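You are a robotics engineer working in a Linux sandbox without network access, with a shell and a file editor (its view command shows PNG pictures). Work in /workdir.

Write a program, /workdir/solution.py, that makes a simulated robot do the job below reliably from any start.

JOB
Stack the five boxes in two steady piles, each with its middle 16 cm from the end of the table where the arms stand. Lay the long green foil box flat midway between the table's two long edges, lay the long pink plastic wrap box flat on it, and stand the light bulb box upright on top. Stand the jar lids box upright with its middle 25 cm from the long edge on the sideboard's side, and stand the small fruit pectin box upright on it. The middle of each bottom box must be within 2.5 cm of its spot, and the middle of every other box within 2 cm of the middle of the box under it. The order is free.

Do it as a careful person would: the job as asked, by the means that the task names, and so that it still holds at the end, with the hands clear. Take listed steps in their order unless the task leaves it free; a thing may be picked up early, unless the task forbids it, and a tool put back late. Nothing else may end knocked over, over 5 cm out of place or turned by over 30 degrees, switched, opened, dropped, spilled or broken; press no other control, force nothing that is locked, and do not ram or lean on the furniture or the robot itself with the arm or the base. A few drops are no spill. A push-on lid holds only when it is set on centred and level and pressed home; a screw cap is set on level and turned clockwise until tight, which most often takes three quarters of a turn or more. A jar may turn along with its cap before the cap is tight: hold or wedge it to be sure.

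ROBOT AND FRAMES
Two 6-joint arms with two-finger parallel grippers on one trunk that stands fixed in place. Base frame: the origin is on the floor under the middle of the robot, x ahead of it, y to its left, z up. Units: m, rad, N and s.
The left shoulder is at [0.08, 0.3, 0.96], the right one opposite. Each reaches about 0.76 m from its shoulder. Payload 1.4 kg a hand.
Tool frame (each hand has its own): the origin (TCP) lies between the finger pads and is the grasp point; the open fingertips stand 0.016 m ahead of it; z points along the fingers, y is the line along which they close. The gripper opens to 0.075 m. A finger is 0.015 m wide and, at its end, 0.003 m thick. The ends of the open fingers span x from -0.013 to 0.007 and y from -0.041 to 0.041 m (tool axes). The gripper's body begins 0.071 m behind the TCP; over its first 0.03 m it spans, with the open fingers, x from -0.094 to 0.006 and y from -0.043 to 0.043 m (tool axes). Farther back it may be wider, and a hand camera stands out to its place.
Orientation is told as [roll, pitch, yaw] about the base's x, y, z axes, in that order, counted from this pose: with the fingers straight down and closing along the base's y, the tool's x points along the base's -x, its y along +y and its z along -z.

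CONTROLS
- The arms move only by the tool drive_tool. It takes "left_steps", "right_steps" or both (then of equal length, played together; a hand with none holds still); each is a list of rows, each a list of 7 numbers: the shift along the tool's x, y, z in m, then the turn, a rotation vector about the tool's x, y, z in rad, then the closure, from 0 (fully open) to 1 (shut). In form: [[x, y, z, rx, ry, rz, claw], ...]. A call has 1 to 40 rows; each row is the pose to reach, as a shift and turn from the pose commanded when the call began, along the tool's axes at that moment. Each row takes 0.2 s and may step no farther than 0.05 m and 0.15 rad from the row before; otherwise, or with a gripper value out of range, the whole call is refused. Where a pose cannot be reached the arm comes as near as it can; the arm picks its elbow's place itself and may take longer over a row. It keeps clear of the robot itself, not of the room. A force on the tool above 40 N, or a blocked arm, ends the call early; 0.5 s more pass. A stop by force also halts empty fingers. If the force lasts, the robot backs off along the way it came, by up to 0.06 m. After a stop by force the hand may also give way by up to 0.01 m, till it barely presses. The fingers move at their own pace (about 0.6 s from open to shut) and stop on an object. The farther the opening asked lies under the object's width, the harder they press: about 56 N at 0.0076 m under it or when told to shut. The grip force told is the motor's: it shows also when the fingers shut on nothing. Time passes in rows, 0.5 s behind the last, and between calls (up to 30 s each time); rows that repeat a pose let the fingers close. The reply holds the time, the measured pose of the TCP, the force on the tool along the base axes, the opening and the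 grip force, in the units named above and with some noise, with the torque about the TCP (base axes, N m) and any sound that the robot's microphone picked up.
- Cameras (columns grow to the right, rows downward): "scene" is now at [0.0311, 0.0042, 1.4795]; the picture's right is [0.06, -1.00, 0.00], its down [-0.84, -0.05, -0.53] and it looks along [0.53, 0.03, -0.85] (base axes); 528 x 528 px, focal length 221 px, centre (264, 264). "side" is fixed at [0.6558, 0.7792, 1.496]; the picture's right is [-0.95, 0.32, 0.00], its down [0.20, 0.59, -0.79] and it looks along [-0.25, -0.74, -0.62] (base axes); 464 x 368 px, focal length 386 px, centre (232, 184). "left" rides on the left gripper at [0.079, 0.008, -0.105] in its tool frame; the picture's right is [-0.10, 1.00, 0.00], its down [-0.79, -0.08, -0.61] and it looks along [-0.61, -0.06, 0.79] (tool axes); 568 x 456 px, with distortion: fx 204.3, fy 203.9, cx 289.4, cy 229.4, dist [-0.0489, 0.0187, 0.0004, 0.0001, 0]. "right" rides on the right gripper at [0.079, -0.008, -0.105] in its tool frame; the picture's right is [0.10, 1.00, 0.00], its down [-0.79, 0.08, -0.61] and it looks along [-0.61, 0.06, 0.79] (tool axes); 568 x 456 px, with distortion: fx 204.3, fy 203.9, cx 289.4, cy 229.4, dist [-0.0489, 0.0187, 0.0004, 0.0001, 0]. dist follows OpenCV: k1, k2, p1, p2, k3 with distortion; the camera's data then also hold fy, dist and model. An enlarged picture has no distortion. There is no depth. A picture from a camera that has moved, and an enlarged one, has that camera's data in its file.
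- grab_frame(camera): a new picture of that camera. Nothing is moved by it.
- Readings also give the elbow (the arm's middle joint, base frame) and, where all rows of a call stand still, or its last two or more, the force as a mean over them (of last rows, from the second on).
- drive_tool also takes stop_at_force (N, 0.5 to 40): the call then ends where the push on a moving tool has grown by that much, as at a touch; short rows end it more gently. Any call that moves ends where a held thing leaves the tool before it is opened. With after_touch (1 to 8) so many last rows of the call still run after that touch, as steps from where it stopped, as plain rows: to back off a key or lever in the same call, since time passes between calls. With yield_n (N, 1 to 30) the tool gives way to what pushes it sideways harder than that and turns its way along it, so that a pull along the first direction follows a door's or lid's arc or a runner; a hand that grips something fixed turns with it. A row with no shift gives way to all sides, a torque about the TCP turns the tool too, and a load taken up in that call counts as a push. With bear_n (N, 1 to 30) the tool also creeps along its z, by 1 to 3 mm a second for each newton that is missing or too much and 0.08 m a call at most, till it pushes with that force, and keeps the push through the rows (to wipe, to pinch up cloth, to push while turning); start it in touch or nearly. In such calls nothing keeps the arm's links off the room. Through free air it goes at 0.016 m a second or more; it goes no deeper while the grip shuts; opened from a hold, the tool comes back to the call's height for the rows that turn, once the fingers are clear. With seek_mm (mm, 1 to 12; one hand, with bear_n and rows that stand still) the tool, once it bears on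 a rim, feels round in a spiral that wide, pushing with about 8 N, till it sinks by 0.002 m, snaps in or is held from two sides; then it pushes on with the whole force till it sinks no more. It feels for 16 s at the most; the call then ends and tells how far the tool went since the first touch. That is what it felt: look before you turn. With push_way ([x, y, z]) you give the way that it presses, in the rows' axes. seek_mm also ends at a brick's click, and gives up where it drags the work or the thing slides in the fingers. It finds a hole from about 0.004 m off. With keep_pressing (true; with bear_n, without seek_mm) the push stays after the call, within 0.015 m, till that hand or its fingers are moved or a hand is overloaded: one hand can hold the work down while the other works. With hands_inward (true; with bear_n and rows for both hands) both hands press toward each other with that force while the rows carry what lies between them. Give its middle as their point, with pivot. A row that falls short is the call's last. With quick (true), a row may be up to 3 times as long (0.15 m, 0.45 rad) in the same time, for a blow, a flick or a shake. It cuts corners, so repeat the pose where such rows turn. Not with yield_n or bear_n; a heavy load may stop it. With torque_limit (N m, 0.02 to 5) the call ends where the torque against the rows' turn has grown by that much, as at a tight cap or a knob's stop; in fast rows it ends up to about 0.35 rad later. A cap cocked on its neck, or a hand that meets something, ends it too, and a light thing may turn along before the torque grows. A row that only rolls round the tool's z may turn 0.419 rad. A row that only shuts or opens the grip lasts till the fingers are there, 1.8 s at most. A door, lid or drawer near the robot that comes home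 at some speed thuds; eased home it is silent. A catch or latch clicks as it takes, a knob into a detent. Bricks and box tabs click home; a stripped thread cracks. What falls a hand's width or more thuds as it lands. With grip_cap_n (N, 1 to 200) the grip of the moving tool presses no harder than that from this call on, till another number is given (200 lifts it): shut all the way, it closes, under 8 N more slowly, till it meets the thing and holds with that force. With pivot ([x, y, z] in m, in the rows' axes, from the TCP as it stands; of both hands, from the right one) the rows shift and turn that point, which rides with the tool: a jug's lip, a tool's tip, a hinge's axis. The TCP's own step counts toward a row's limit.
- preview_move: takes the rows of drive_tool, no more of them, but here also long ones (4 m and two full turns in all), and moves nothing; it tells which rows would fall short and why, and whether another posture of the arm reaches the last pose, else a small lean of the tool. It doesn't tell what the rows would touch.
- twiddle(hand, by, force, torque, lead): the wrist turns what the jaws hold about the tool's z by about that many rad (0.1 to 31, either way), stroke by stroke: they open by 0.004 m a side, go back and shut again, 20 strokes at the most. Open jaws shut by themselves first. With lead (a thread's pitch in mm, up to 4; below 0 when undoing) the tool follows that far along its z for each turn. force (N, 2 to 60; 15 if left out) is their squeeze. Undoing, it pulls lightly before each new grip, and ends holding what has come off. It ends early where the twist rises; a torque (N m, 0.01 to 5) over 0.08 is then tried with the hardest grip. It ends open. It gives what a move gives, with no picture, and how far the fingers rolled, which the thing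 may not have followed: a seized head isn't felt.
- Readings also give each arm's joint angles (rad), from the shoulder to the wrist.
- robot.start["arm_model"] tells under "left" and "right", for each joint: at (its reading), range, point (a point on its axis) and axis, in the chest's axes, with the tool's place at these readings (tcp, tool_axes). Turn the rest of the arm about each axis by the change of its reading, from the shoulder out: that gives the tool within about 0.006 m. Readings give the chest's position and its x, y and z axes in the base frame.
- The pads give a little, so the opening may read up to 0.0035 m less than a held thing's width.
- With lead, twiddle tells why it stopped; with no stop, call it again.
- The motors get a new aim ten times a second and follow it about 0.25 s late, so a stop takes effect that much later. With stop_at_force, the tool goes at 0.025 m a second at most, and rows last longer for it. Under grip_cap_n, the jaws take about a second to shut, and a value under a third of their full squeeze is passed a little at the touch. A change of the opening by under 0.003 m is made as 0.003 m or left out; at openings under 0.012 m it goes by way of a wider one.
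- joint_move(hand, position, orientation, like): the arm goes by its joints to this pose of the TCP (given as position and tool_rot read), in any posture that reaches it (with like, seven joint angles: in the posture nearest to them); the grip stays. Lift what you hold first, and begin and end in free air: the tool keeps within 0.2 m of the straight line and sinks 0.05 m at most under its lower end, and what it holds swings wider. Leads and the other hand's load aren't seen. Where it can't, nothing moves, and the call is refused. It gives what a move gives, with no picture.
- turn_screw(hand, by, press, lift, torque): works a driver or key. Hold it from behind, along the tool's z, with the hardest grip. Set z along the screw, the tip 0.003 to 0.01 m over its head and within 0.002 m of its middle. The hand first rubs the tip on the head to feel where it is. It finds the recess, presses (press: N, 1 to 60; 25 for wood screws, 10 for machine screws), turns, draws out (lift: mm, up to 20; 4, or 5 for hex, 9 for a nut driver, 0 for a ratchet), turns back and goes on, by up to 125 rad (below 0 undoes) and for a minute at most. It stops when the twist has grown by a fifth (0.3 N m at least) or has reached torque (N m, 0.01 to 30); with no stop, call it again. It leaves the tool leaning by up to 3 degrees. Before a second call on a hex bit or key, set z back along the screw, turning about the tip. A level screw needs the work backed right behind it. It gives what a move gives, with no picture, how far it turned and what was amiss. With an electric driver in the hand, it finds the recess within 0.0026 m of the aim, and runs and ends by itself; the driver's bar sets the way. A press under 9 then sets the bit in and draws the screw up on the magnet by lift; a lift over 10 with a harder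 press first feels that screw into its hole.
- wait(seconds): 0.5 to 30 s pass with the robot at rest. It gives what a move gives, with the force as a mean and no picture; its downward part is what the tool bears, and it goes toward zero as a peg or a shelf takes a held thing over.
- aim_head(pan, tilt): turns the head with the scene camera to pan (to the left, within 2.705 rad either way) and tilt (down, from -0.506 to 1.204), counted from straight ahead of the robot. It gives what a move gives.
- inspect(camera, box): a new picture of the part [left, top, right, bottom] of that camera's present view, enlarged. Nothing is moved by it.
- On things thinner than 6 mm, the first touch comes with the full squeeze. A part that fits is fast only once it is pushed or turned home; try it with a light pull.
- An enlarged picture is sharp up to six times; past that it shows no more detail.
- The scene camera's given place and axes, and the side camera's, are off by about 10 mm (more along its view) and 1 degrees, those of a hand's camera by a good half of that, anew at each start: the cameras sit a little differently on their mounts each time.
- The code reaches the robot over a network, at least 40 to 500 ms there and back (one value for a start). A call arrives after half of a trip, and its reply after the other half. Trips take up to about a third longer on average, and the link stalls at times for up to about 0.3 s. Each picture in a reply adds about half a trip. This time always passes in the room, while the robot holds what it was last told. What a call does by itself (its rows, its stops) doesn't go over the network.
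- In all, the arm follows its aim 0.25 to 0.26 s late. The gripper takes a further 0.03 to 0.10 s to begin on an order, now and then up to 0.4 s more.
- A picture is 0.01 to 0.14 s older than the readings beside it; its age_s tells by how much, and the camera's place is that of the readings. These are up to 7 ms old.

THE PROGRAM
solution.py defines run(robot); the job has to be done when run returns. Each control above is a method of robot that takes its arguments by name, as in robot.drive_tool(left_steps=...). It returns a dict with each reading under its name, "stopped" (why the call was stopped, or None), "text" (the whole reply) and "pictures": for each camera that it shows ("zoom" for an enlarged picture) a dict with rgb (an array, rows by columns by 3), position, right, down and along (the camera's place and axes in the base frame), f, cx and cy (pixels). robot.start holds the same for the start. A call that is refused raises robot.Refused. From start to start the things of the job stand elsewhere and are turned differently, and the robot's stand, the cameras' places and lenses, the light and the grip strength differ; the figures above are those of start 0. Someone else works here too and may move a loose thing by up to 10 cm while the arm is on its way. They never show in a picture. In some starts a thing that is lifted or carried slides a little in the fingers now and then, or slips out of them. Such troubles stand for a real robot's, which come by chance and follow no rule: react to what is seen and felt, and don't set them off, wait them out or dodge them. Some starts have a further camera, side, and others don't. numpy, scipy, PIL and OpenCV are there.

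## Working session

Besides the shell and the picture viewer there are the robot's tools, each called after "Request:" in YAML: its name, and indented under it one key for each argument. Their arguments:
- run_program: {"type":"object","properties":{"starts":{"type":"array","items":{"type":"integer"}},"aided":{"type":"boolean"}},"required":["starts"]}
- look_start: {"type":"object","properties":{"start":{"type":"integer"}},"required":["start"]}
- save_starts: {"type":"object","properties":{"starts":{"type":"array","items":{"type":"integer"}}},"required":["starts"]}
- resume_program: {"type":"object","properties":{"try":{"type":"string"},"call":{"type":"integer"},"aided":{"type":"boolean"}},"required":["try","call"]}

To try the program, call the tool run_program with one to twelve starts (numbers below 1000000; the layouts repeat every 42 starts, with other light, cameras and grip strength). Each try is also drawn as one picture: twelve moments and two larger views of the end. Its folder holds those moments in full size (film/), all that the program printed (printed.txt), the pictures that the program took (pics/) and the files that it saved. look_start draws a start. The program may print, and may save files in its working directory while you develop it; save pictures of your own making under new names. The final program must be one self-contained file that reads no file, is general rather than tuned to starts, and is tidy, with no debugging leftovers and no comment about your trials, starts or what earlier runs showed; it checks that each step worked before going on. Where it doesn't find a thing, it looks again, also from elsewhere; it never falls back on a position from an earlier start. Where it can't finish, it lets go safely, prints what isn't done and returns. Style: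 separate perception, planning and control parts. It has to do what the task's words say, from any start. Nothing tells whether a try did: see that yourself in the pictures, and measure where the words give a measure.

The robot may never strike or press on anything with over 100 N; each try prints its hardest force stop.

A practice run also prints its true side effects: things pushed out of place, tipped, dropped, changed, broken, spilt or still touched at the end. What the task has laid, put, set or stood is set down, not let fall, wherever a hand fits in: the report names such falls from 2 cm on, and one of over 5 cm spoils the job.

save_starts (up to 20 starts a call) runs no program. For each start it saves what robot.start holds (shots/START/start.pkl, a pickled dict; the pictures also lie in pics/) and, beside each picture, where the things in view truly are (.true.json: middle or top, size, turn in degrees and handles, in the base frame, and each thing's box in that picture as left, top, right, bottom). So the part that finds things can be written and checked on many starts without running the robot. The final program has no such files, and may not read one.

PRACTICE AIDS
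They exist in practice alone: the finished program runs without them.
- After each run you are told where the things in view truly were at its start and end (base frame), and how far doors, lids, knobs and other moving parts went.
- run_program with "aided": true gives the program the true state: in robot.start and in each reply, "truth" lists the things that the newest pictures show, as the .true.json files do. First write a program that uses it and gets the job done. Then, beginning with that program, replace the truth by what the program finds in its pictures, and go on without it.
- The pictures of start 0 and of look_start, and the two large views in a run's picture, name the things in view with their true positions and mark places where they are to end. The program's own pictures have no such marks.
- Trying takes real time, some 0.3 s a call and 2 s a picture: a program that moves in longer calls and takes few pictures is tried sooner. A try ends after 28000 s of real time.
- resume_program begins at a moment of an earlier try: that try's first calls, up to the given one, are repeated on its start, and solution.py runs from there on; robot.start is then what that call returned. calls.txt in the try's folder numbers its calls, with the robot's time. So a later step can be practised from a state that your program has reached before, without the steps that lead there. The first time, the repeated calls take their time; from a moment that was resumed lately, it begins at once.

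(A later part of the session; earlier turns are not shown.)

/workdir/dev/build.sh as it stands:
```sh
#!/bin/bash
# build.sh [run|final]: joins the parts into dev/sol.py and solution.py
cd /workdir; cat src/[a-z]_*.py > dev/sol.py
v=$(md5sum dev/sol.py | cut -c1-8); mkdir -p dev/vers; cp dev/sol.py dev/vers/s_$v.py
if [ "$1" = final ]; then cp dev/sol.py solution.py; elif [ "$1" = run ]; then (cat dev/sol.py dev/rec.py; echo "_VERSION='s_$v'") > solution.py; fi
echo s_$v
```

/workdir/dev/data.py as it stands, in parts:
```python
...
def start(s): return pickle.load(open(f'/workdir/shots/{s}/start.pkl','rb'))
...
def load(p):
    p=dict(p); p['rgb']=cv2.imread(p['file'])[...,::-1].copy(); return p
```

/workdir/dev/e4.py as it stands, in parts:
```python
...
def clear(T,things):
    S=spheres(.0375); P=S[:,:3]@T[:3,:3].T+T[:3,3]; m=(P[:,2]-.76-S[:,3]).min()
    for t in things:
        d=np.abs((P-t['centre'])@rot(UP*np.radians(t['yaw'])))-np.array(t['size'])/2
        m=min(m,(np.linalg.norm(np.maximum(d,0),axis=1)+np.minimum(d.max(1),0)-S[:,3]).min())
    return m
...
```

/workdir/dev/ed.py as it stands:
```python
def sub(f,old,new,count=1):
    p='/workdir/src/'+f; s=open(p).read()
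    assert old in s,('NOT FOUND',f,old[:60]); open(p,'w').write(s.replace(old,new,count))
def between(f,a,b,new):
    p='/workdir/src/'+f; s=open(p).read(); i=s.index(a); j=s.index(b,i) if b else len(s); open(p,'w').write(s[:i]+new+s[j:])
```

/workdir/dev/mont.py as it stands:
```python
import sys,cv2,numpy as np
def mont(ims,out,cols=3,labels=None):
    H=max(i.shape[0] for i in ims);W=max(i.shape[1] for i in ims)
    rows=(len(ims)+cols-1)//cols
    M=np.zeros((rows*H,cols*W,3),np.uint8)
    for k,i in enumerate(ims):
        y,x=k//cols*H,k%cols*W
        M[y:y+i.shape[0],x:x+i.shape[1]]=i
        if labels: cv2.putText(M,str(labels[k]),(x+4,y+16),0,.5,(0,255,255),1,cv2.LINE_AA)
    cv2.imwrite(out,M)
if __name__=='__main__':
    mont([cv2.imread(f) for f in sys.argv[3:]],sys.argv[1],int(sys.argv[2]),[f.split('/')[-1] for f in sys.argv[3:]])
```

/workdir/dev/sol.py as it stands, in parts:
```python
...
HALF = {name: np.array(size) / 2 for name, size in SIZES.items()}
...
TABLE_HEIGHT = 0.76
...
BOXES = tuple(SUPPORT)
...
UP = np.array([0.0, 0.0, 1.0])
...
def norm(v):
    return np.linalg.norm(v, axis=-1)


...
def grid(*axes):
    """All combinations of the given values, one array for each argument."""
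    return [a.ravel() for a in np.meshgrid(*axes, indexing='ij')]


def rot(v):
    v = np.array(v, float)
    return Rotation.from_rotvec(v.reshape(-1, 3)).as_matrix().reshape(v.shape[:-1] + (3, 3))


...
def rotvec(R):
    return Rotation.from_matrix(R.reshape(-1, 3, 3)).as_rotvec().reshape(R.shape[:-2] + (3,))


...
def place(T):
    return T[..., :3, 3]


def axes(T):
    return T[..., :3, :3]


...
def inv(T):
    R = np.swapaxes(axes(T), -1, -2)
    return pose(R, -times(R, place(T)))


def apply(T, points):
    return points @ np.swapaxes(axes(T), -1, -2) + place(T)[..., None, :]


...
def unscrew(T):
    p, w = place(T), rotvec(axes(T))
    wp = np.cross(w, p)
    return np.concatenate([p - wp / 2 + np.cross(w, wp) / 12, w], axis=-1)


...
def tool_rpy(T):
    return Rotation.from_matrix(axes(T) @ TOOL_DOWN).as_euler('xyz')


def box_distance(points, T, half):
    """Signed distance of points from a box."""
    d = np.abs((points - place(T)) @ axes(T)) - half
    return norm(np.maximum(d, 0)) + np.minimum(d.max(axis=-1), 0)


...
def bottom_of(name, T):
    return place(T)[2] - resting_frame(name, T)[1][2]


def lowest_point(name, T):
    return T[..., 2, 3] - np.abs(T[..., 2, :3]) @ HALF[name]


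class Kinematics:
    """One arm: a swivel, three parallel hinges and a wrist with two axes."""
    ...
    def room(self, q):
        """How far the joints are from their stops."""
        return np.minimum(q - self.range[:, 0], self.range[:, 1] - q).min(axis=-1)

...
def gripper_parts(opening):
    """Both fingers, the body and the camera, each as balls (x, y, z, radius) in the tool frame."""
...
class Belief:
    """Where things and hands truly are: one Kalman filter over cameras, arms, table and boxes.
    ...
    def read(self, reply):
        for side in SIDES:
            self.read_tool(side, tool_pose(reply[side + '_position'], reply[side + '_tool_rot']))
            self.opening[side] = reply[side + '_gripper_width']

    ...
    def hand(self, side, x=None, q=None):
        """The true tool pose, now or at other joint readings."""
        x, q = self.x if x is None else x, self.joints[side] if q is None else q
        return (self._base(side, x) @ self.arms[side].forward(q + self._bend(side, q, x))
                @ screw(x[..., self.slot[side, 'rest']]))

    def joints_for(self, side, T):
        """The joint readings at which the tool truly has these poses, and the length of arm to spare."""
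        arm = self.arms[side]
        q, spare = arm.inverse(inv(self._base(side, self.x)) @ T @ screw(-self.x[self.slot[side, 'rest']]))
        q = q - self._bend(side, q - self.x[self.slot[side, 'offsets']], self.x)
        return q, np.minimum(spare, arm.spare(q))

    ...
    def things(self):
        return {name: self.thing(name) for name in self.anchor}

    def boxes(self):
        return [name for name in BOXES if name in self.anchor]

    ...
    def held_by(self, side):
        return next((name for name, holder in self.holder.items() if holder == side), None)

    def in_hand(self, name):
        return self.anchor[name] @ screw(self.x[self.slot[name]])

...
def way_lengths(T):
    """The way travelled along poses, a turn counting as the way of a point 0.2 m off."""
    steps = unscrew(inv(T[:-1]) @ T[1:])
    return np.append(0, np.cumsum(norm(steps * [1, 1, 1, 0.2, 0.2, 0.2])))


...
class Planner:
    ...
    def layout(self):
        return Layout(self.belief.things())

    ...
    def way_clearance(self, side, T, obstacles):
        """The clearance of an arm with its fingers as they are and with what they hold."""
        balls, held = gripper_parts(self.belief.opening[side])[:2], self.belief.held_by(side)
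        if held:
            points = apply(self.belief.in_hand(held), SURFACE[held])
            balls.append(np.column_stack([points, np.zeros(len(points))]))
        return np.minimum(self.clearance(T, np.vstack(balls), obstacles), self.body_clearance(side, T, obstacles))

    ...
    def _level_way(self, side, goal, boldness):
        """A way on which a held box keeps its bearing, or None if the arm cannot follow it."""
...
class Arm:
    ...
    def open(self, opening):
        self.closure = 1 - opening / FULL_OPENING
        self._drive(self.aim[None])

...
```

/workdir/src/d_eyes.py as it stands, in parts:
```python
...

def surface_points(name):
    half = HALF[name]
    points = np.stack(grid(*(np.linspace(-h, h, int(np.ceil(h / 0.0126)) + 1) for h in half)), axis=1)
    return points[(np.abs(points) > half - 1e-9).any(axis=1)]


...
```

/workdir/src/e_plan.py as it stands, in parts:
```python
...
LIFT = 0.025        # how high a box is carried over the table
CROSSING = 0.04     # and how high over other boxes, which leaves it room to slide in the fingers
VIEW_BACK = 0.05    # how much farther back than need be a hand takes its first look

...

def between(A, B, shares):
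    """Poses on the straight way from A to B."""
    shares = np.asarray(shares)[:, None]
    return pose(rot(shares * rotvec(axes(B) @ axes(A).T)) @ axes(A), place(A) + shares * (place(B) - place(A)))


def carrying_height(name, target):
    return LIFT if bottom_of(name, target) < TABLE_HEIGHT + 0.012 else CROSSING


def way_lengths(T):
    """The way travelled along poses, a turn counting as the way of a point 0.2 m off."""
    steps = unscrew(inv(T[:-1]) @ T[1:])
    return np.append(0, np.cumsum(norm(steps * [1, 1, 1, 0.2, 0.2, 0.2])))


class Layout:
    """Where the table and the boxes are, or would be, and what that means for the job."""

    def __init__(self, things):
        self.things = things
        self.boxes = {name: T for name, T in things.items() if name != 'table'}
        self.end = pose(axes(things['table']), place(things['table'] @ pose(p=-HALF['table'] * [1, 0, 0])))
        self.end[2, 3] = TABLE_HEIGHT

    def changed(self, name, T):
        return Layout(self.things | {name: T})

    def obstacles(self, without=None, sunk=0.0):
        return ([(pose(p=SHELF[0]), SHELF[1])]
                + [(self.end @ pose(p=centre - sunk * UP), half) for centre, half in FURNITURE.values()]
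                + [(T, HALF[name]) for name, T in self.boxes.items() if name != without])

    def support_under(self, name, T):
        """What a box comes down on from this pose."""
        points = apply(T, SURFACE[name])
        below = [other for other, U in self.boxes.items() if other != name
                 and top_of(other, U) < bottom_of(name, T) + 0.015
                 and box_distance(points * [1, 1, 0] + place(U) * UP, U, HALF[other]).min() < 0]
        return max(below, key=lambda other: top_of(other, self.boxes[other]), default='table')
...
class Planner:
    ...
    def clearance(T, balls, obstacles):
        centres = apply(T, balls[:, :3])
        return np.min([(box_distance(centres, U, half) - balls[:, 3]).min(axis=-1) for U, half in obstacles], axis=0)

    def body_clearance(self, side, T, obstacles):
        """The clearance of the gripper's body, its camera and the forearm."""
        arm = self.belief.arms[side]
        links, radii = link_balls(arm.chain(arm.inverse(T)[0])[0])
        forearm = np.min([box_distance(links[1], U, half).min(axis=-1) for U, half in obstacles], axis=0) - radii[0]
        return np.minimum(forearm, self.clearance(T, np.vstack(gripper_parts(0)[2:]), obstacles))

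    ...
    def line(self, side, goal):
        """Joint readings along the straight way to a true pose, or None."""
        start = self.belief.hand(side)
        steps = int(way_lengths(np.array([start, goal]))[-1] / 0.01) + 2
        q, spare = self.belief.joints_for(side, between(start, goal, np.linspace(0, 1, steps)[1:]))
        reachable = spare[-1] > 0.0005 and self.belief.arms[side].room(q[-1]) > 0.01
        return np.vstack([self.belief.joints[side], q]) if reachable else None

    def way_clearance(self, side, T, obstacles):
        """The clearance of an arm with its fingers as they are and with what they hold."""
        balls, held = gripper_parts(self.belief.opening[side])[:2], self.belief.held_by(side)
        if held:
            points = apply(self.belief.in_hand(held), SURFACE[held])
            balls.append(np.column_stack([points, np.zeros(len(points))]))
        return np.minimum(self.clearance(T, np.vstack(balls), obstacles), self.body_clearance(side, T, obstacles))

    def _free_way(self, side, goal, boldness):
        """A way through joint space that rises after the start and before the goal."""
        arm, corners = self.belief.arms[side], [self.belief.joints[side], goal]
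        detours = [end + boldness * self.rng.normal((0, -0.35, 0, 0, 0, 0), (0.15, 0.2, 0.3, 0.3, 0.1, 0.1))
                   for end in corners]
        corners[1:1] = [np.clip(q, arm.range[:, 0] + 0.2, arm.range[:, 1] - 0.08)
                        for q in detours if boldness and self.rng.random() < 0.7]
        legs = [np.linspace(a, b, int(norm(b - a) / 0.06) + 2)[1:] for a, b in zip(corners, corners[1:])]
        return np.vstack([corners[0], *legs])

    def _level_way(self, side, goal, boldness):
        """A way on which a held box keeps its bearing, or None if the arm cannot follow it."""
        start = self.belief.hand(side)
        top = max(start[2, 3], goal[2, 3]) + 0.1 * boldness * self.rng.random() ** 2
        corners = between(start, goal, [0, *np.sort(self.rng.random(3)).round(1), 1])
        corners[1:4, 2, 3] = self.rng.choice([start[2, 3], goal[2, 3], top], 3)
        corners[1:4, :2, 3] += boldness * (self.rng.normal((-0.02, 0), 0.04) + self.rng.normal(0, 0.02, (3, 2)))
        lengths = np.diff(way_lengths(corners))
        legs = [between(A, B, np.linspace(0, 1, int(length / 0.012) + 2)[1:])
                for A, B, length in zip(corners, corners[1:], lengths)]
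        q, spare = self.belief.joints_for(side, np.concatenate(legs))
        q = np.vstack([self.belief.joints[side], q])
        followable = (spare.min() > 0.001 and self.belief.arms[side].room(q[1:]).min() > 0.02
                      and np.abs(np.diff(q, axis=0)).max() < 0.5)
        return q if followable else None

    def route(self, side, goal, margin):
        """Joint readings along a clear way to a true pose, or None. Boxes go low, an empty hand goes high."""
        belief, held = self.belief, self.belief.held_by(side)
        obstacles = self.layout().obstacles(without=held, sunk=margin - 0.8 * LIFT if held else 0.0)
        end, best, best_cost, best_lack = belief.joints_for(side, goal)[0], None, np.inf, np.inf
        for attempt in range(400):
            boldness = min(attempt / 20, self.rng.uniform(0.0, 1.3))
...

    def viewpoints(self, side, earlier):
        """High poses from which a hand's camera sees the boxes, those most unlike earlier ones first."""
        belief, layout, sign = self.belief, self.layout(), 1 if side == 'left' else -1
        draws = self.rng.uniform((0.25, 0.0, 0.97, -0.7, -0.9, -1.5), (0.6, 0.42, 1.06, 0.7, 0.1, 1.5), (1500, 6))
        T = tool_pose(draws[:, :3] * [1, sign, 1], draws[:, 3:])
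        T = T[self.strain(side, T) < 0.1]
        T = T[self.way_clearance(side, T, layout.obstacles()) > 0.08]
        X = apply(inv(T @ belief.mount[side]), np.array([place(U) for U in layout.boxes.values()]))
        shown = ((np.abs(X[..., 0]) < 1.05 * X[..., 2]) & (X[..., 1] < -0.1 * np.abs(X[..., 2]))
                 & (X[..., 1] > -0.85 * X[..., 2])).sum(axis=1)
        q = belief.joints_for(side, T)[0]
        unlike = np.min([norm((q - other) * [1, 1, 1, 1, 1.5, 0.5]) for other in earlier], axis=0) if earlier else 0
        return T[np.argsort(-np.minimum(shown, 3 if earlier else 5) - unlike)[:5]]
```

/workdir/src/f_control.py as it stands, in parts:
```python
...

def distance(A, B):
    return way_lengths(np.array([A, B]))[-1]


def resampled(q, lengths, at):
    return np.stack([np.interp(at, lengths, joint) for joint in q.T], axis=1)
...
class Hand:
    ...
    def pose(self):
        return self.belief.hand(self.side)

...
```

```bash
cd /workdir/dev; export OMP_NUM_THREADS=1 OPENBLAS_NUM_THREADS=1; cat > rq.py <<'E'
import pickle,numpy as np,sol as S,time,sys
np.set_printoptions(precision=0,suppress=True,linewidth=220)
def requests():
    for f in ('/tmp/ra.pkl','/tmp/rb.pkl'):
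        for run,snap,side,goal,margin,failed in pickle.load(open(f,'rb')):
            b=S.Belief.__new__(S.Belief); b.__dict__=snap; arms={}
            for k,v in snap['arms'].items(): a=S.Kinematics.__new__(S.Kinematics); a.__dict__=v; arms[k]=a
            b.arms=arms
            yield run,b,side,goal,margin,failed
if __name__=='__main__':
  for run,b,side,goal,margin,failed in requests():
    if not failed: continue
    p=S.Planner(b); held=b.held_by(side)
    print(run,held,side,'from',S.place(b.hand(side))*1000,np.degrees(S.tool_rpy(b.hand(side))),'to',S.place(goal)*1000,np.degrees(S.tool_rpy(goal)))
    print(' q0',np.degrees(b.joints[side]),'q1',np.degrees(b.joints_for(side,goal)[0]),b.joints_for(side,goal)[1]*1000)
    print(' ',{n:S.place(T)*1000 for n,T in b.things().items()})
    obstacles=p.layout().obstacles(without=held,sunk=margin-.8*S.LIFT)
    n=0;best=[]
    for a in range(400):
        q=p._level_way(side,goal,min(a/20,p.rng.uniform(0,1.3)))
        if q is None: continue
        n+=1; T=b.hand(side,q=q); way=S.way_lengths(T); clear=p.way_clearance(side,T,obstacles)
        wanted=np.minimum(margin,np.minimum(clear[0]+.2*way,clear[-1]+.2*(way[-1]-way)))
        best.append((np.max(wanted-clear),clear,wanted))
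    print(' followable',n)
    if best: l,c,w=min(best,key=lambda x:x[0]); print(c*1000);print(w*1000)
  print(np.degrees(b.arms['left'].range.T))
E
python3 rq.py; sed -n 1,200p ../v/r9.txt | sed -n 89,120p
```

```text
012_start17 foil left from [504. -79. 816.] [ -1. -31.   0.] to [537. 101. 821.] [ -1. -30.   1.]
 q0 [ 45.  60.  49.  39. 108.  42.] q1 [25. 39. 90. 17. 99. 24.] 104.8761958444282
  {'table': array([1247.,  105.,  746.]), 'pectin': array([ 446., -231.,  810.]), 'bulbs': array([554., 366., 817.]), 'lids': array([ 531., -320.,  805.]), 'wrap': array([539.,  22., 785.]), 'foil': array([524., -79., 804.])}
 followable 368
[32. 40. 34. 27. 19. 14. 17. 25. 33. 41. 49. 57. 65. 73. 74. 74. 74. 74. 64. 55. 45. 35. 26. 18. 16. 20. 27. 31. 33. 33. 29. 26.]
[32. 34. 35. 35. 35. 35. 35. 35. 35. 35. 35. 35. 35. 35. 35. 35. 35. 35. 35. 35. 35. 35. 35. 35. 35. 35. 35. 34. 31. 29. 28. 26.]
012_start17 foil left from [515. -72. 809.] [  0. -30.  -0.] to [551. 101. 815.] [ -0. -30.   0.]
 q0 [ 43.  63.  46.  40. 107.  40.] q1 [25. 43. 84. 18. 99. 23.] 91.65523896711997
  {'table': array([1247.,  105.,  745.]), 'pectin': array([ 446., -232.,  809.]), 'bulbs': array([553., 366., 817.]), 'lids': array([ 531., -320.,  804.]), 'wrap': array([540.,  21., 784.]), 'foil': array([520., -72., 802.])}
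 followable 356
[31. 32. 25. 19. 11.  9. 17. 25. 33. 41. 49. 57. 66. 74. 74. 74. 74. 74. 65. 55. 45. 35. 27. 20. 19. 24. 28. 33. 32. 34. 30. 26.]
[31. 33. 35. 35. 35. 35. 35. 35. 35. 35. 35. 35. 35. 35. 35. 35. 35. 35. 35. 35. 35. 35. 35. 35. 35. 35. 35. 34. 31. 29. 28. 26.]
012_start11 lids right from [ 471. -268.  834.] [ -0. -10.  91.] to [517. -81. 834.] [ -0. -10.   2.]
 q0 [  7.  31.  97.  47.  81. -79.] q1 [26. 57. 53. 59. 95. 29.] 28.187279929951792
  {'table': array([1203.,  164.,  744.]), 'bulbs': array([407., 478., 817.]), 'pectin': array([ 468., -153.,  810.]), 'foil': array([523., 149., 784.]), 'wrap': array([523., 148., 834.]), 'lids': array([ 471., -267.,  826.])}
 followable 384
[36. 36. 36. 36. 35. 32. 30. 28. 26. 25. 25. 26. 30. 34. 36. 36. 36. 34. 30. 28. 27. 22. 13.  6.  5.  5.  4.  8.  7. 11.  9. 11. 19. 27. 30. 31. 28. 26.]
[35. 35. 35. 35. 35. 35. 35. 35. 35. 35. 35. 35. 35. 35. 35. 35. 35. 35. 35. 35. 35. 35. 35. 35. 35. 35. 35. 35. 35. 35. 35. 35. 35. 35. 33. 31. 29. 26.]
012_start11 lids right from [ 467. -265.  830.] [  0. -10.  91.] to [519. -80. 831.] [  0. -10.   1.]
 q0 [  8.  31.  98.  47.  81. -78.] q1 [26. 57. 52. 59. 95. 29.] 27.336466441960138
  {'table': array([1203.,  164.,  743.]), 'bulbs': array([407., 478., 817.]), 'pectin': array([ 468., -153.,  809.]), 'foil': array([523., 149., 784.]), 'wrap': array([522., 148., 834.]), 'lids': array([ 466., -266.,  825.])}
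 followable 384
[34. 35. 35. 34. 31. 29. 26. 24. 23. 22. 21. 23. 27. 31. 33. 35. 35. 32. 28. 26. 26. 22. 12.  3.  3.  3.  2.  8.  6.  9.  7. 11. 19. 27. 30. 32. 28. 26.]
[34. 35. 35. 35. 35. 35. 35. 35. 35. 35. 35. 35. 35. 35. 35. 35. 35. 35. 35. 35. 35. 35. 35. 35. 35. 35. 35. 35. 35. 35. 35. 35. 35. 35. 33. 31. 28. 26.]
012_start9 lids right from [ 661. -182.  833.] [ -0. -44.  35.] to [538. -81. 834.] [ -0. -46.  -1.]
 q0 [  7.  60.  55.  23.  71. -18.] q1 [ 29.  39.  95.   3. 110.  24.] 123.87375642276189
  {'table': array([1242.,  143.,  744.]), 'pectin': array([ 462., -190.,  809.]), 'bulbs': array([610., 536., 816.]), 'foil': array([552., 150., 783.]), 'wrap': array([550., 149., 833.]), 'lids': array([ 670., -175.,  825.])}
 followable 391
[34. 41. 34. 30. 27. 28. 32. 37. 44. 51. 58. 59. 62. 58. 55. 55. 57. 61. 66. 68. 61. 55. 48. 41. 35. 35. 35. 35. 35. 36. 36. 36.]
[34. 35. 35. 35. 35. 35. 35. 35. 35. 35. 35. 35. 35. 35. 35. 35. 35. 35. 35. 35. 35. 35. 35. 35. 35. 35. 35. 35. 35. 35. 35. 35.]
[[-148.  -88.    2.  -88.    2. -118.]
 [ 173.  118.  175.   88.  178.  118.]]
== 182 lids right tilt 36 off -0 open 65 cost 2.7 from [ 596. -255.  804.] to [550. -81. 805.]
186 r l456/81 p414/63 b54/100 f85/60 w147/75
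191 r l490/83 p413/69 f86/56 w92/74
191 s l607/100 p617/98
194 feel miss [-1.  1.  3.] 0.5deg F [-9. -0.  1.]
195 r l533/71 p348/46[-11.   0.  -1.]t0/0 w81/84
200 r p693/70 f58/92 w47/63 l*357/79[-13.   0.  -0.]t2/2
200 s p601/98 l*321/100[-12.  -0.  -0.]t3/2
201 STOP stopped in row 18 (right hand): the held thing left the tool; the commanded pose is now the measured one None
Planning anew: the lids box slipped out of the fingers.
205 s t1135/79 p212/95 b307/92 f139/78 w266/74
206 s f432/83 w844/91
206 find scene ['lids'] (False,) [] -> {'lids': array([ 673., -176.,  805.])}
207 s p446/96 l750/98
== 207 lids right tilt 45 off -12 open 65 cost 1.6 from [ 673. -176.  805.] to [550. -81. 805.]
211 r p316/32[-11.   1.  -1.]t0/0 b143/100 f159/82 w386/88 l234/97
214 r p221/41[-11.   1.  -1.]t0/0 b133/88 f148/78 w368/83 l343/96
214 s p545/100 l463/100
215 feel miss [1. 0. 1.] 0.2deg F [-8. -1.  0.]
216 r f181/92 w327/79 l359/91
221 r f180/73 w329/58 l*286/85[-9. -2.  1.]t1/1
221 s p521/98 l*243/100[-10.  -2.  -0.]t1/1
Planning anew: the right hand has no way to where it should go.
223 r f158/66 w329/56 l*299/86[-11.  -1.  -0.]t1/1
223 s p521/98 l*243/100[-11.  -2.  -0.]t1/1
225 feel miss [2. 0. 6.] 0.9deg F [2. 0. 2.] gap 6.2
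229 r f185/100 w327/78 l369/91
234 s t1135/82 p212/97 b307/96 f139/81 w266/75 l207/100
235 s f431/83 w844/93
236 s p446/96 l747/100
== 236 lids right tilt 45 off -12 open 65 cost 2.3 from [ 677. -171.  805.] to [550. -80. 805.]
240 r p244/39[-11.   1.  -1.]t0/0 b142/98 f162/87 w377/97 l298/94
```

```bash
cd /workdir; export OMP_NUM_THREADS=1 OPENBLAS_NUM_THREADS=1; python3 dev/replay.py 012_start24 > v/r24.txt 2>&1; grep -n -B12 -A8 "Planning anew" v/r24.txt; grep "==" v/r24.txt; cat dev/mock.py
```

```text
99-200 r f246/91 w388/90 l313/89 p*334/89[-8. -5. -1.]t0/1
100-203 feel miss [0. 0. 4.] 0.5deg F [8. 4. 2.] gap -0.2
101-207 r f239/91 w374/85 l363/93 p*282/88[-8. -5. -2.]t1/0
102-207 s f210/52[-7. -5. -1.]t1/0 w272/91 l351/97 p*110/78[-8. -5. -2.]t1/0
103-210 r f238/91 w375/93 l345/93 p480/59
104-215 s t1201/80 b303/89 f75/45[-7. -5. -1.]t1/0 w222/71 l175/85 p211/89
105-216 s f453/90 w866/95
106-217 s l767/100 p911/98
107-== 217 bulbs left tilt 41 off -0 open 75 cost 10.9 from [617. 414. 816.] to [505. 315. 818.]
108-220 l b785/93
109-223 l b786/93
110-223 s b324/96
111:Planning anew: the left hand has no way to where it should go.
112-226 s t1201/81 b303/91 f84/38[-7. -5. -1.]t1/0 w228/69 l177/85 p211/85
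113-227 s f453/90 w866/94
114-228 s b1308/100
115-== 228 bulbs left tilt 41 off 25 open 75 cost 12.3 from [617. 414. 816.] to [505. 315. 818.]
116-231 l b867/95
117-234 l b864/94
118-234 s b466/96
119-237 feel miss [-2.  2.  0.] 0.7deg F [ 7. -0.  2.]
== 35 wrap left tilt 5 off 0 open 75 cost 0.0 from [511. 147. 785.] to [503. 216. 785.]
== 68 foil right tilt 40 off 50 open 75 cost 3.3 from [624. -90. 786.] to [552.  95. 785.]
== 101 wrap left tilt 20 off 0 open 70 cost 0.3 from [505. 216. 784.] to [554.  98. 834.]
== 141 lids right tilt 26 off -0 open 65 cost 2.0 from [ 583. -280.  804.] to [ 550. -136.  805.]
== 177 pectin right tilt 30 off 0 open 58 cost 0.6 from [ 445. -218.  808.] to [ 549. -135.  898.]
== 217 bulbs left tilt 41 off -0 open 75 cost 10.9 from [617. 414. 816.] to [505. 315. 818.]
== 228 bulbs left tilt 41 off 25 open 75 cost 12.3 from [617. 414. 816.] to [505. 315. 818.]
== 266 bulbs left tilt 35 off 0 open 75 cost 1.1 from [516. 316. 814.] to [557.  97. 916.]
"""kinematic mock: perfect perception, friction, no contact. checks control logic, routes and clearances"""
import sys,time,pickle
import numpy as np, sol, data
from sol import *
np.set_printoptions(precision=3,suppress=True,linewidth=200)
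def truepose(n,t): return pose(turn(2,np.radians(t['yaw']+(90 if n in('foil','wrap') else 0))),t['centre'])
def table_of(s):
    t=pickle.load(open('../v/tabs.pkl','rb'))[s%42]
    return np.round(t/.05)*.05
class Robot:
    class Refused(Exception): pass
    def __init__(s,k):
        s.start=data.start(k); s.b=Belief(s.start); s.q=dict(s.b.joints); s.cmd={h:s.b.arms[h].forward(s.q[h]) for h in SIDES}; s.w={h:.075 for h in SIDES}
        t=table_of(k); s.things={'table':pose(p=(t[0]+.85,t[1],.7475))}
        for n,t in data.truth(k).items():
            if n!='table': s.things[n]=levelled(n,truepose(n,t),.76)
        s.held={}; s.t=0; s.calls=0; s.worst={}; s.phase=''; s.P=Planner(s.b); s.maxh={}
    def reply(s):
        r={'stopped':None}
        for h in SIDES:
            T=s.b.arms[h].forward(s.q[h]); r[h+'_position']=place(T); r[h+'_tool_rot']=tool_rpy(T); r[h+'_gripper_width']=s.w[h]
        return r
    def step(s,h,T):
        a=s.b.arms[h]; q,spare=a.inverse(T)
        if spare<0 or a.room(q)<0: s.worst['UNREACH']=min(spare,a.room(q))
        if h in s.held: q=q+Arm.GIVE*(a.torques(q,MASS[s.held[h][0]],place(s.held[h][1]))-a.torques(q))
        s.q[h]=np.clip(s.q[h],q-Arm.FRICTION,q+Arm.FRICTION); U=a.forward(s.q[h])
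        if h in s.held:
            n,G=s.held[h]; d=Layout(s.things).floor_under(n,s.things[n])-lowest_point(n,U@G)
            if 0<d<.03: U=shifted(U,d*UP); s.q[h]=a.inverse(U)[0]
        balls=np.vstack(gripper_parts(s.w[h])); name=None
        if h in s.held:
            name,G=s.held[h]; s.things[name]=U@G
            s.maxh[name]=max(s.maxh.get(name,0),bottom_of(name,s.things[name])-.76)
            for o,V in s.things.items():
                if o not in(name,'table'):
                    g=gap_between(name,s.things[name],o,V)
                    if SUPPORT[name]!=o and SUPPORT[o]!=name and g<.008: s.worst[name+'-'+o]=min(s.worst.get(name+'-'+o,1),g)
        for o,V in s.things.items():
            if o!=name:
                g=Planner.clearance(U,balls,[(V,HALF[o])])
                if g<.002: s.worst[h+'-'+o]=min(s.worst.get(h+'-'+o,1),g)
    def drive_tool(s,left_steps=None,right_steps=None,**kw):
        h='left' if left_steps else 'right'; rows=np.array(left_steps or right_steps); s.calls+=1
        d=np.diff(np.vstack([np.zeros(7),rows]),axis=0)
        if len(rows)>40 or norm(d[:,:3]).max()>.05 or norm(d[:,3:6]).max()>.15: raise s.Refused(f'{len(rows)} {norm(d[:,:3]).max()} {norm(d[:,3:6]).max()}')
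        C=s.cmd[h]; w=.075*(1-rows[0,6]); U=s.b.arms[h].forward(s.q[h])
        if w<.001 and h not in s.held:
            for n in BOXES:
                if box_distance(place(U),s.things[n],HALF[n])<0.003:
                    s.b.joints[h]=s.q[h]; s.b.put(n,s.things[n],np.zeros((6,6))); s.held[h]=(n,inv(U)@s.things[n]); s.b.forget(n); s.w[h]=2*resting_frame(n,s.things[n])[1][1]-.002
            if h not in s.held: s.w[h]=0
        elif w>.001:
            if h in s.held:
                n=s.held.pop(h)[0]; s.things[n]=levelled(n,s.things[n],Layout(s.things).floor_under(n,s.things[n]))
            s.w[h]=w
        for r in rows:
            s.cmd[h]=C@pose(rot(r[3:6]),r[:3]); s.step(h,s.cmd[h]); s.t+=.2
        s.t+=.7; return s.reply()
    def joint_move(s,hand,position,orientation):
        s.cmd[hand]=tool_pose(position,orientation); s.step(hand,s.cmd[hand]); s.t+=1; return s.reply()
class Fake(Eyes):
    def sync(s):
        for n,T in s.robot.things.items():
            h=s.belief.holder.get(n); s.belief.put(n,inv(s.belief.hand(h))@T if h else T,np.zeros((6,6)),h)
    def locate_table(s): s.sync(); return True
    def survey(s,closely=()): s.sync()
    def glance(s,side,around=()): s.sync(); return set(BOXES),set()
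    def calibrate_mount(s,side):
        b=s.belief; st=s.robot.start; b.mount[side]=inv(tool_pose(st[side+'_position'],st[side+'_tool_rot']))@camera_pose(st['pictures'][side]); return True
    def snapshot(s,c): return None
    def observe(s,v,**k): return {n:Sighting(0,0,0,500,1) for n in BOXES}
sol.Eyes=Fake
if __name__=='__main__':
    for k in map(int,sys.argv[1:]):
        r=Robot(k); t0=time.time(); moves=[]
        co=Job.carry_out
        def carry(self,m,co=co): moves.append(m.name[0]+m.side[0].upper()+f'{m.cost:.0f}'); return co(self,m)
        Job.carry_out=carry; print(k,end=' '); run(r); Job.carry_out=co
        print('   ',' '.join(moves),f'sim {r.t:.0f}s calls {r.calls} cpu {time.time()-t0:.0f}s',{a:round(float(b)*1000,1) for a,b in r.worst.items()},'h',[int(r.maxh.get(n,0)*1000) for n in BOXES],flush=True)
```

```bash
cd /workdir/dev; cp -r ../src /workdir/dev/src_070a; cat > ch1.py <<'E'
from ed import *
import re
# edges instead of surfaces
between('d_eyes.py','def surface_points','RACK =','''def edge_points(name):
    half = HALF[name]
    points = np.stack(grid(*(np.linspace(-h, h, int(np.ceil(h / 0.0126)) + 1) for h in half)), axis=1)
    return points[(np.abs(points) > half - 1e-9).sum(axis=1) >= 2]


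EDGES = {name: edge_points(name) for name in BOXES}


def gap_between(name, T, other, U):
    """Distance between two boxes, below zero where they overlap."""
    return np.minimum(box_distance(apply(T, EDGES[name]), U, HALF[other]).min(axis=-1),
                      box_distance(apply(inv(T) @ U, EDGES[other]), np.eye(4), HALF[name]).min(axis=-1))


''')
for f in ('d_eyes.py','e_plan.py'):
    p='/workdir/src/'+f; s=open(p).read().replace('SURFACE','EDGES'); open(p,'w').write(s)
E
grep -n "gap_between\|SURFACE" ../src/*.py
```

```text
../src/d_eyes.py:19:SURFACE = {name: surface_points(name) for name in BOXES}
../src/d_eyes.py:22:def gap_between(name, T, other, U):
../src/d_eyes.py:24:    return np.minimum(box_distance(apply(T, SURFACE[name]), U, HALF[other]).min(axis=-1),
../src/d_eyes.py:25:                      box_distance(apply(inv(T) @ U, SURFACE[other]), np.eye(4), HALF[name]).min(axis=-1))
../src/d_eyes.py:73:        return self.close_up(np.vstack([apply(self.belief.thing(name), SURFACE[name] + margin * np.sign(SURFACE[name]))
../src/d_eyes.py:179:            if name not in found and all(gap_between(name, T, n, U) > -0.008 for n, U in rivals.items()):
../src/e_plan.py:78:        points = apply(T, SURFACE[name])
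../src/e_plan.py:89:        return all(gap_between(name, shifted(T, 0.012 * UP), other, U) > 0.004
../src/e_plan.py:115:                and gap_between(other, U, name, self.boxes[name]) < 0.01]
../src/e_plan.py:126:            and gap_between(name, goal, other, U) < 0.022]
../src/e_plan.py:300:        gap = np.min([gap_between(name, spots, other, U) for other, U in around], axis=0)
../src/e_plan.py:338:                           and min(gap_between(name, T, other, layout.boxes[other])
../src/e_plan.py:360:            points = apply(self.belief.in_hand(held), SURFACE[held])
../src/e_plan.py:418:        over = np.any([gap_between(name, lowered, other, U) < 0.012
```

```bash
cd /workdir/dev; cat > ch1.py <<'E'
from ed import *
between('d_eyes.py','def surface_points','RACK =','''def skeleton(name):
    """Points along a box's edges and its middle line."""
    ticks = [np.linspace(-h, h, int(np.ceil(h / 0.0126)) + 1) for h in HALF[name]]
    points = np.stack(grid(*ticks), axis=1)
    return np.vstack([points[(np.abs(points) > HALF[name] - 1e-9).sum(axis=1) >= 2], np.outer(ticks[0], (1, 0, 0))])


SKELETON = {name: skeleton(name) for name in BOXES}


def gap_between(name, T, other, U):
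    """Distance between two boxes, below zero where they overlap."""
    return np.minimum(box_distance(apply(T, SKELETON[name]), U, HALF[other]).min(axis=-1),
                      box_distance(apply(inv(T) @ U, SKELETON[other]), np.eye(4), HALF[name]).min(axis=-1))


''')
for f in ('d_eyes.py','e_plan.py'):
    p='/workdir/src/'+f; s=open(p).read().replace('SURFACE','SKELETON'); open(p,'w').write(s)

between('e_plan.py','    def way_clearance','    def viewpoints','''    def way_clearance(self, side, T, obstacles):
        """The clearance of an arm with its fingers as they are."""
        fingers = np.vstack(gripper_parts(self.belief.opening[side])[:2])
        return np.minimum(self.clearance(T, fingers, obstacles), self.body_clearance(side, T, obstacles))

    def _joint_way(self, side, goal, boldness):
        """A way through joint space that rises after the start and before the goal."""
        arm, corners = self.belief.arms[side], [self.belief.joints[side], goal]
        detours = [end + boldness * self.rng.normal((0, -0.35, 0, 0, 0, 0), (0.15, 0.2, 0.3, 0.3, 0.1, 0.1))
                   for end in corners]
        corners[1:1] = [np.clip(q, arm.range[:, 0] + 0.2, arm.range[:, 1] - 0.08)
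                        for q in detours if boldness and self.rng.random() < 0.7]
        legs = [np.linspace(a, b, int(norm(b - a) / 0.06) + 2)[1:] for a, b in zip(corners, corners[1:])]
        return np.vstack([corners[0], *legs])

    def route(self, side, goal, margin):
        """Joint readings along which an empty hand goes high and clear to a true pose, or None."""
        obstacles, end = self.layout().obstacles(), self.belief.joints_for(side, goal)[0]
        best, best_cost, best_lack = None, np.inf, np.inf
        for attempt in range(400):
            q = self._joint_way(side, end, min(attempt / 20, self.rng.uniform(0.0, 1.3)))
            T = self.belief.hand(side, q=q)
            way, lowness = way_lengths(T), np.clip((0.95 - place(T)[1:, 2]) / 0.05, 0, 1)
            cost = way[-1] + 4 * norm(np.diff(place(T)[:, :2], axis=0)) @ lowness
            if cost < best_cost:
                clear = self.way_clearance(side, T, obstacles)
                wanted = np.minimum(margin, np.minimum(clear[0] + 0.2 * way, clear[-1] + 0.2 * (way[-1] - way)))
                lack = np.max(wanted - clear)
                if cost + 60 * lack < best_cost and (clear > wanted - 0.4 * np.abs(wanted) - 0.002).all():
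                    best, best_cost, best_lack = q, cost + 60 * lack, lack
            if attempt >= 40 and best_lack < 0.002 + attempt * 3e-5:
                break
        return best

    def _flights(self, side, name, layout, in_hand, start, goal, shapes):
        """For each shape of a way over the table: the lowest tool poses that are clear, and their cost."""
        s = np.linspace(0, 1, 31)
        bends = np.einsum('nk,mkj->mnj', np.sin(np.pi * np.outer(s, (1, 2, 3))), shapes[:, :6].reshape(-1, 3, 2))
        begin = np.clip(shapes[:, 6:7], 0, 0.6)
        turned = np.clip((s - begin) / (np.clip(shapes[:, 7:], begin + 0.4, 1) - begin), 0, 1)
        T = pose(axes(between(start, goal, turned)), place(between(start, goal, s)))
        T[..., :2, 3] += bends
        T[:, 1:-1, 2, 3] = low = min(start[2, 3], goal[2, 3])
        balls = np.vstack([*gripper_parts(2 * HALF[name].min()),
                           np.pad(apply(in_hand, SKELETON[name]), ((0, 0), (0, 1)))])
        heights = T[..., 2, 3] + rises(T, balls, layout.obstacles(without=name, sunk=PASSING - 0.8 * LIFT))
        T[:, 1:-1, 2, 3] = np.minimum(np.maximum.accumulate(heights, axis=1),
                                      np.maximum.accumulate(heights[:, ::-1], axis=1)[:, ::-1])[:, 1:-1]
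        off_table = (np.abs(place(inv(layout.things['table']) @ T @ in_hand)) - HALF['table'])[..., :2].max(axis=-1)
        risk = np.clip((T[..., 2, 3] - low) / 0.06, 0, 1) + 2 * np.clip(1 + off_table / 0.05, 0, 1)
        q, spare = self.belief.joints_for(side, T[:, 1:-1])
        lack = np.maximum(0.003 - spare, 0) + 0.1 * np.maximum(0.03 - self.belief.arms[side].room(q), 0)
        lack = lack.max(axis=1) + 0.1 * (np.abs(np.diff(q, axis=1)).max(axis=(1, 2)) > 0.7)
        steps = np.diff(way_lengths(T), axis=1)
        return T, np.sum(steps * (1 + 2 * (risk[:, 1:] + risk[:, :-1])), axis=1), lack

    def flight(self, side, name, layout, in_hand, start, goal):
        """Tool poses that carry a box low, round the others or else over them, or None; and their cost."""
        shapes, spread = np.array([[0.0] * 7 + [1.0]]), np.array([0.07, 0.07, 0.04, 0.04, 0.02, 0.02, 0.4, 0.4])
        direct = distance(start, goal) + 4 * abs(goal[2, 3] - start[2, 3])
        for round_ in range(5):
            T, cost, lack = self._flights(side, name, layout, in_hand, start, goal, shapes)
            best = np.argmin(cost + 200 * lack + 5 * (lack > 0))
            if not lack[best] and cost[best] < direct + 0.05 + 0.1 * round_:
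                break
            shapes = np.vstack([shapes[best], self.rng.normal(shapes[best], 0.6 ** round_ * spread, (20, 8))])
        return (None, np.inf) if lack[best] else (T[best], cost[best])

    def carrying_route(self, side, goal):
        """Joint readings that bring a held box towards a tool pose, and whether they go all the way.

        They end before a climb that is not close by, so that the box can be looked at while it is low.
        """
        belief, name = self.belief, self.belief.held_by(side)
        T = self.flight(side, name, self.layout(), belief.in_hand(name), belief.hand(side), goal)[0]
        if T is None:
            return None, True
        climb = np.argmax(T[:, 2, 3] > T[0, 2, 3] + 0.025)
        whole = way_lengths(T)[max(climb - 1, 0)] < 0.05
        T = T if whole else T[:climb]
        legs = [between(A, B, np.linspace(0, 1, int(distance(A, B) / 0.015) + 2)[1:]) for A, B in zip(T, T[1:])]
        return np.vstack([belief.joints[side], belief.joints_for(side, np.concatenate(legs))[0]]), whole

''')
between('e_plan.py','def between(A','class Layout','''def between(A, B, shares):
    """Poses on the straight way from A to B."""
    shares = np.asarray(shares)[..., None]
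    return pose(rot(shares * rotvec(axes(B) @ axes(A).T)) @ axes(A), place(A) + shares * (place(B) - place(A)))


def way_lengths(T):
    """The way travelled along poses, a turn counting as the way of a point 0.2 m off."""
    steps = unscrew(inv(T[..., :-1, :, :]) @ T[..., 1:, :, :])
    return np.insert(np.cumsum(norm(steps * [1, 1, 1, 0.2, 0.2, 0.2]), axis=-1), 0, 0, axis=-1)


def distance(A, B):
    return way_lengths(np.array([A, B]))[-1]


def carrying_height(name, target):
    return LIFT if bottom_of(name, target) < TABLE_HEIGHT + 0.012 else CROSSING


def rises(T, balls, obstacles):
    """By how much ways of tool poses must rise for balls in the tool's frame to pass all obstacles.

    Near its ends a way need not keep much farther from an obstacle than the end itself does.
    """
    centres, rise = apply(T, balls[:, :3]), np.zeros(T.shape[:-2])
    way = way_lengths(pose(axes(T), place(T) * [1, 1, 0]))
    for U, half in obstacles:
        first, last = (box_distance(centres[0, [0, -1]], U, half) - balls[:, 3]).min(axis=1)
        margin = np.minimum(PASSING, np.minimum(first + 0.3 * way, last + 0.3 * (way[:, -1:] - way)) - 0.001)
        near = box_distance(place(T) * [1, 1, 0] + place(U) * UP, U, half) < 0.3
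        reach, points = balls[:, 3] + margin[near][:, None], centres[near]
        gap = np.maximum(box_distance(points * [1, 1, 0] + place(U) * UP, U, half), 0)
        height = U[2, 3] + np.abs(U[2, :3]) @ half + np.sqrt(np.maximum(reach ** 2 - gap ** 2, 0))
        rise[near] = np.maximum(rise[near], ((height - points[..., 2]) * (gap < reach)).max(axis=1))
    return rise


''')
sub('e_plan.py','''VIEW_BACK =''','''PASSING = 0.035     # how far it keeps from them on its way
VIEW_BACK =''')
sub('f_control.py','''def distance(A, B):
    return way_lengths(np.array([A, B]))[-1]


''','')
E
python3 ch1.py; cd ..; dev/build.sh; cd dev; cat > rq2.py <<'E'
from rq import *
for run,b,side,goal,margin,failed in requests():
    p=S.Planner(b); held=b.held_by(side); t=time.time()
    T,c=p.flight(side,held,p.layout(),b.in_hand(held),b.hand(side),goal); t=time.time()-t
    o=f'{run[9:]} {held} {"F" if failed else ""} d{S.distance(b.hand(side),goal)*1000:.0f} dz{(goal[2,3]-b.hand(side)[2,3])*1000:.0f} cost {c:.2f} {t:.1f}s'
    if T is not None:
        D=np.concatenate([S.between(A,B,np.linspace(0,1,5)) for A,B in zip(T,T[1:])]); U=D@b.in_hand(held)
        g=np.min([S.gap_between(held,U,n,V) for n,V in p.layout().boxes.items() if n!=held],axis=0)
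        o+=f' len {S.way_lengths(T)[-1]*1000:.0f} hmax {(S.lowest_point(held,U).max()-.76)*1000:.0f} hmin {(S.lowest_point(held,U).min()-.76)*1000:.0f} gap {g[0]*1000:.0f} {g.min()*1000:.0f} {g[-1]*1000:.0f}'
    if S.distance(b.hand(side),goal)>.03: print(o)
E
OMP_NUM_THREADS=1 python3 rq2.py
```

```text
s_c5f8cda0
17 foil F d183 dz5 cost 1.10 0.4s len 272 hmax 86 hmin 16 gap 50 23 29
17 foil F d176 dz6 cost 1.11 0.4s len 266 hmax 85 hmin 15 gap 42 25 29
17 foil  d228 dz-0 cost 1.14 0.3s len 313 hmax 84 hmin 19 gap 38 31 88
17 foil  d227 dz-78 cost 0.99 0.4s len 260 hmax 96 hmin 21 gap 55 34 88
17 lids  d380 dz12 cost 0.78 0.2s len 439 hmax 21 hmin 9 gap 37 37 75
17 pectin  d185 dz106 cost 0.78 0.1s len 277 hmax 128 hmin 21 gap 75 34 40
17 pectin  d66 dz-2 cost 0.07 0.0s len 66 hmax 129 hmin 127 gap 47 40 40
11 foil  d133 dz3 cost 0.15 0.0s len 133 hmax 22 hmin 18 gap 110 47 47
11 wrap  d178 dz72 cost 0.73 0.2s len 259 hmax 89 hmin 15 gap 49 31 40
11 wrap  d95 dz2 cost 0.10 0.0s len 96 hmax 89 hmin 85 gap 39 37 40
11 lids F d380 dz0 cost 1.60 0.2s len 654 hmax 135 hmin 21 gap 55 26 40
11 lids F d378 dz1 cost 1.62 0.2s len 651 hmax 135 hmin 19 gap 54 29 40
11 lids  d378 dz1 cost 1.70 0.2s len 647 hmax 134 hmin 20 gap 53 26 40
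11 pectin  d139 dz108 cost 0.72 0.1s len 171 hmax 128 hmin 20 gap 41 34 40
11 pectin  d58 dz-3 cost 0.06 0.0s len 60 hmax 130 hmin 127 gap 47 40 40
11 bulbs  d515 dz117 cost 1.22 0.1s len 668 hmax 139 hmin 21 gap 245 24 40
11 bulbs  d120 dz-0 cost 0.12 0.0s len 119 hmax 139 hmin 138 gap 44 40 40
3 wrap  d171 dz1 cost 0.17 0.0s len 171 hmax 22 hmin 20 gap 78 47 47
3 foil  d226 dz2 cost 0.25 0.0s len 226 hmax 21 hmin 18 gap 27 26 50
3 wrap  d125 dz69 cost 0.59 0.2s len 149 hmax 88 hmin 19 gap 47 35 40
3 wrap  d76 dz2 cost 0.08 0.0s len 76 hmax 88 hmin 84 gap 42 37 40
3 lids  d346 dz1 cost 0.48 0.1s len 462 hmax 21 hmin 19 gap 97 32 32
3 pectin  d160 dz106 cost 0.92 0.3s len 212 hmax 128 hmin 21 gap 33 27 40
3 pectin  d100 dz2 cost 0.10 0.0s len 100 hmax 128 hmin 124 gap 42 38 40
3 bulbs  d432 dz121 cost 1.25 0.3s len 558 hmax 138 hmin 15 gap 149 30 40
3 bulbs  d409 dz117 cost 1.11 0.2s len 562 hmax 138 hmin 20 gap 158 29 40
24 wrap  d70 dz3 cost 0.08 0.0s len 71 hmax 23 hmin 18 gap 179 115 115
24 foil  d197 dz2 cost 0.21 0.0s len 197 hmax 22 hmin 19 gap 96 71 71
24 wrap  d144 dz68 cost 0.61 0.2s len 172 hmax 89 hmin 21 gap 67 34 40
24 wrap  d75 dz-8 cost 0.08 0.0s len 80 hmax 94 hmin 86 gap 50 39 40
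24 lids  d332 dz2 cost 0.55 0.1s len 389 hmax 41 hmin 18 gap 81 55 55
24 pectin  d167 dz106 cost 0.77 0.1s len 260 hmax 129 hmin 22 gap 52 35 40
24 pectin  d88 dz-11 cost 0.10 0.0s len 96 hmax 138 hmin 128 gap 56 40 40
24 bulbs  d328 dz4 cost 0.38 0.0s len 322 hmax 22 hmin 17 gap 226 160 160
24 bulbs  d252 dz118 cost 0.91 0.2s len 313 hmax 139 hmin 21 gap 161 33 40
24 bulbs  d83 dz-4 cost 0.09 0.0s len 85 hmax 142 hmin 138 gap 48 40 40
9 wrap  d169 dz6 cost 0.22 0.0s len 169 hmax 22 hmin 15 gap 66 66 181
9 foil  d119 dz-3 cost 0.12 0.0s len 120 hmax 23 hmin 21 gap 184 71 71
9 wrap  d147 dz69 cost 0.62 0.2s len 174 hmax 89 hmin 20 gap 70 35 40
9 wrap  d77 dz-5 cost 0.08 0.0s len 80 hmax 92 hmin 87 gap 50 40 40
9 lids  d348 dz-6 cost 0.79 0.2s len 499 hmax 58 hmin 21 gap 83 79 79
9 lids F d203 dz1 cost 0.77 0.3s len 463 hmax 61 hmin 19 gap 120 74 79
9 lids  d206 dz3 cost 0.76 0.2s len 424 hmax 60 hmin 16 gap 126 79 79
9 pectin  d178 dz106 cost 0.75 0.1s len 274 hmax 128 hmin 21 gap 79 32 40
9 pectin  d57 dz0 cost 0.06 0.0s len 57 hmax 128 hmin 125 gap 42 39 40
9 bulbs  d365 dz-1 cost 0.38 0.0s len 355 hmax 20 hmin 19 gap 299 204 204
9 bulbs  d298 dz119 cost 0.98 0.1s len 363 hmax 137 hmin 17 gap 209 27 40
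9 bulbs  d75 dz-8 cost 0.08 0.0s len 80 hmax 144 hmin 137 gap 50 40 40
30 wrap  d169 dz4 cost 0.21 0.0s len 169 hmax 21 hmin 16 gap 121 121 139
30 foil  d154 dz-4 cost 0.16 0.0s len 155 hmax 22 hmin 19 gap 48 48 72
30 wrap  d147 dz67 cost 0.61 0.1s len 175 hmax 88 hmin 21 gap 71 34 40
30 wrap  d75 dz-7 cost 0.08 0.0s len 80 hmax 93 hmin 85 gap 50 39 40
30 pectin  d86 dz-0 cost 0.09 0.0s len 86 hmax 21 hmin 20 gap 154 89 89
30 lids  d357 dz-4 cost 0.75 0.2s len 448 hmax 52 hmin 20 gap 95 51 58
30 pectin  d165 dz106 cost 0.75 0.1s len 259 hmax 128 hmin 21 gap 56 32 40
30 pectin  d65 dz-5 cost 0.07 0.0s len 68 hmax 132 hmin 127 gap 48 40 40
30 bulbs  d355 dz-1 cost 0.40 0.0s len 348 hmax 20 hmin 18 gap 260 202 203
30 bulbs  d304 dz127 cost 1.09 0.2s len 364 hmax 137 hmin 10 gap 213 34 40
30 bulbs  d69 dz-5 cost 0.07 0.0s len 72 hmax 139 hmin 134 gap 44 38 40
```

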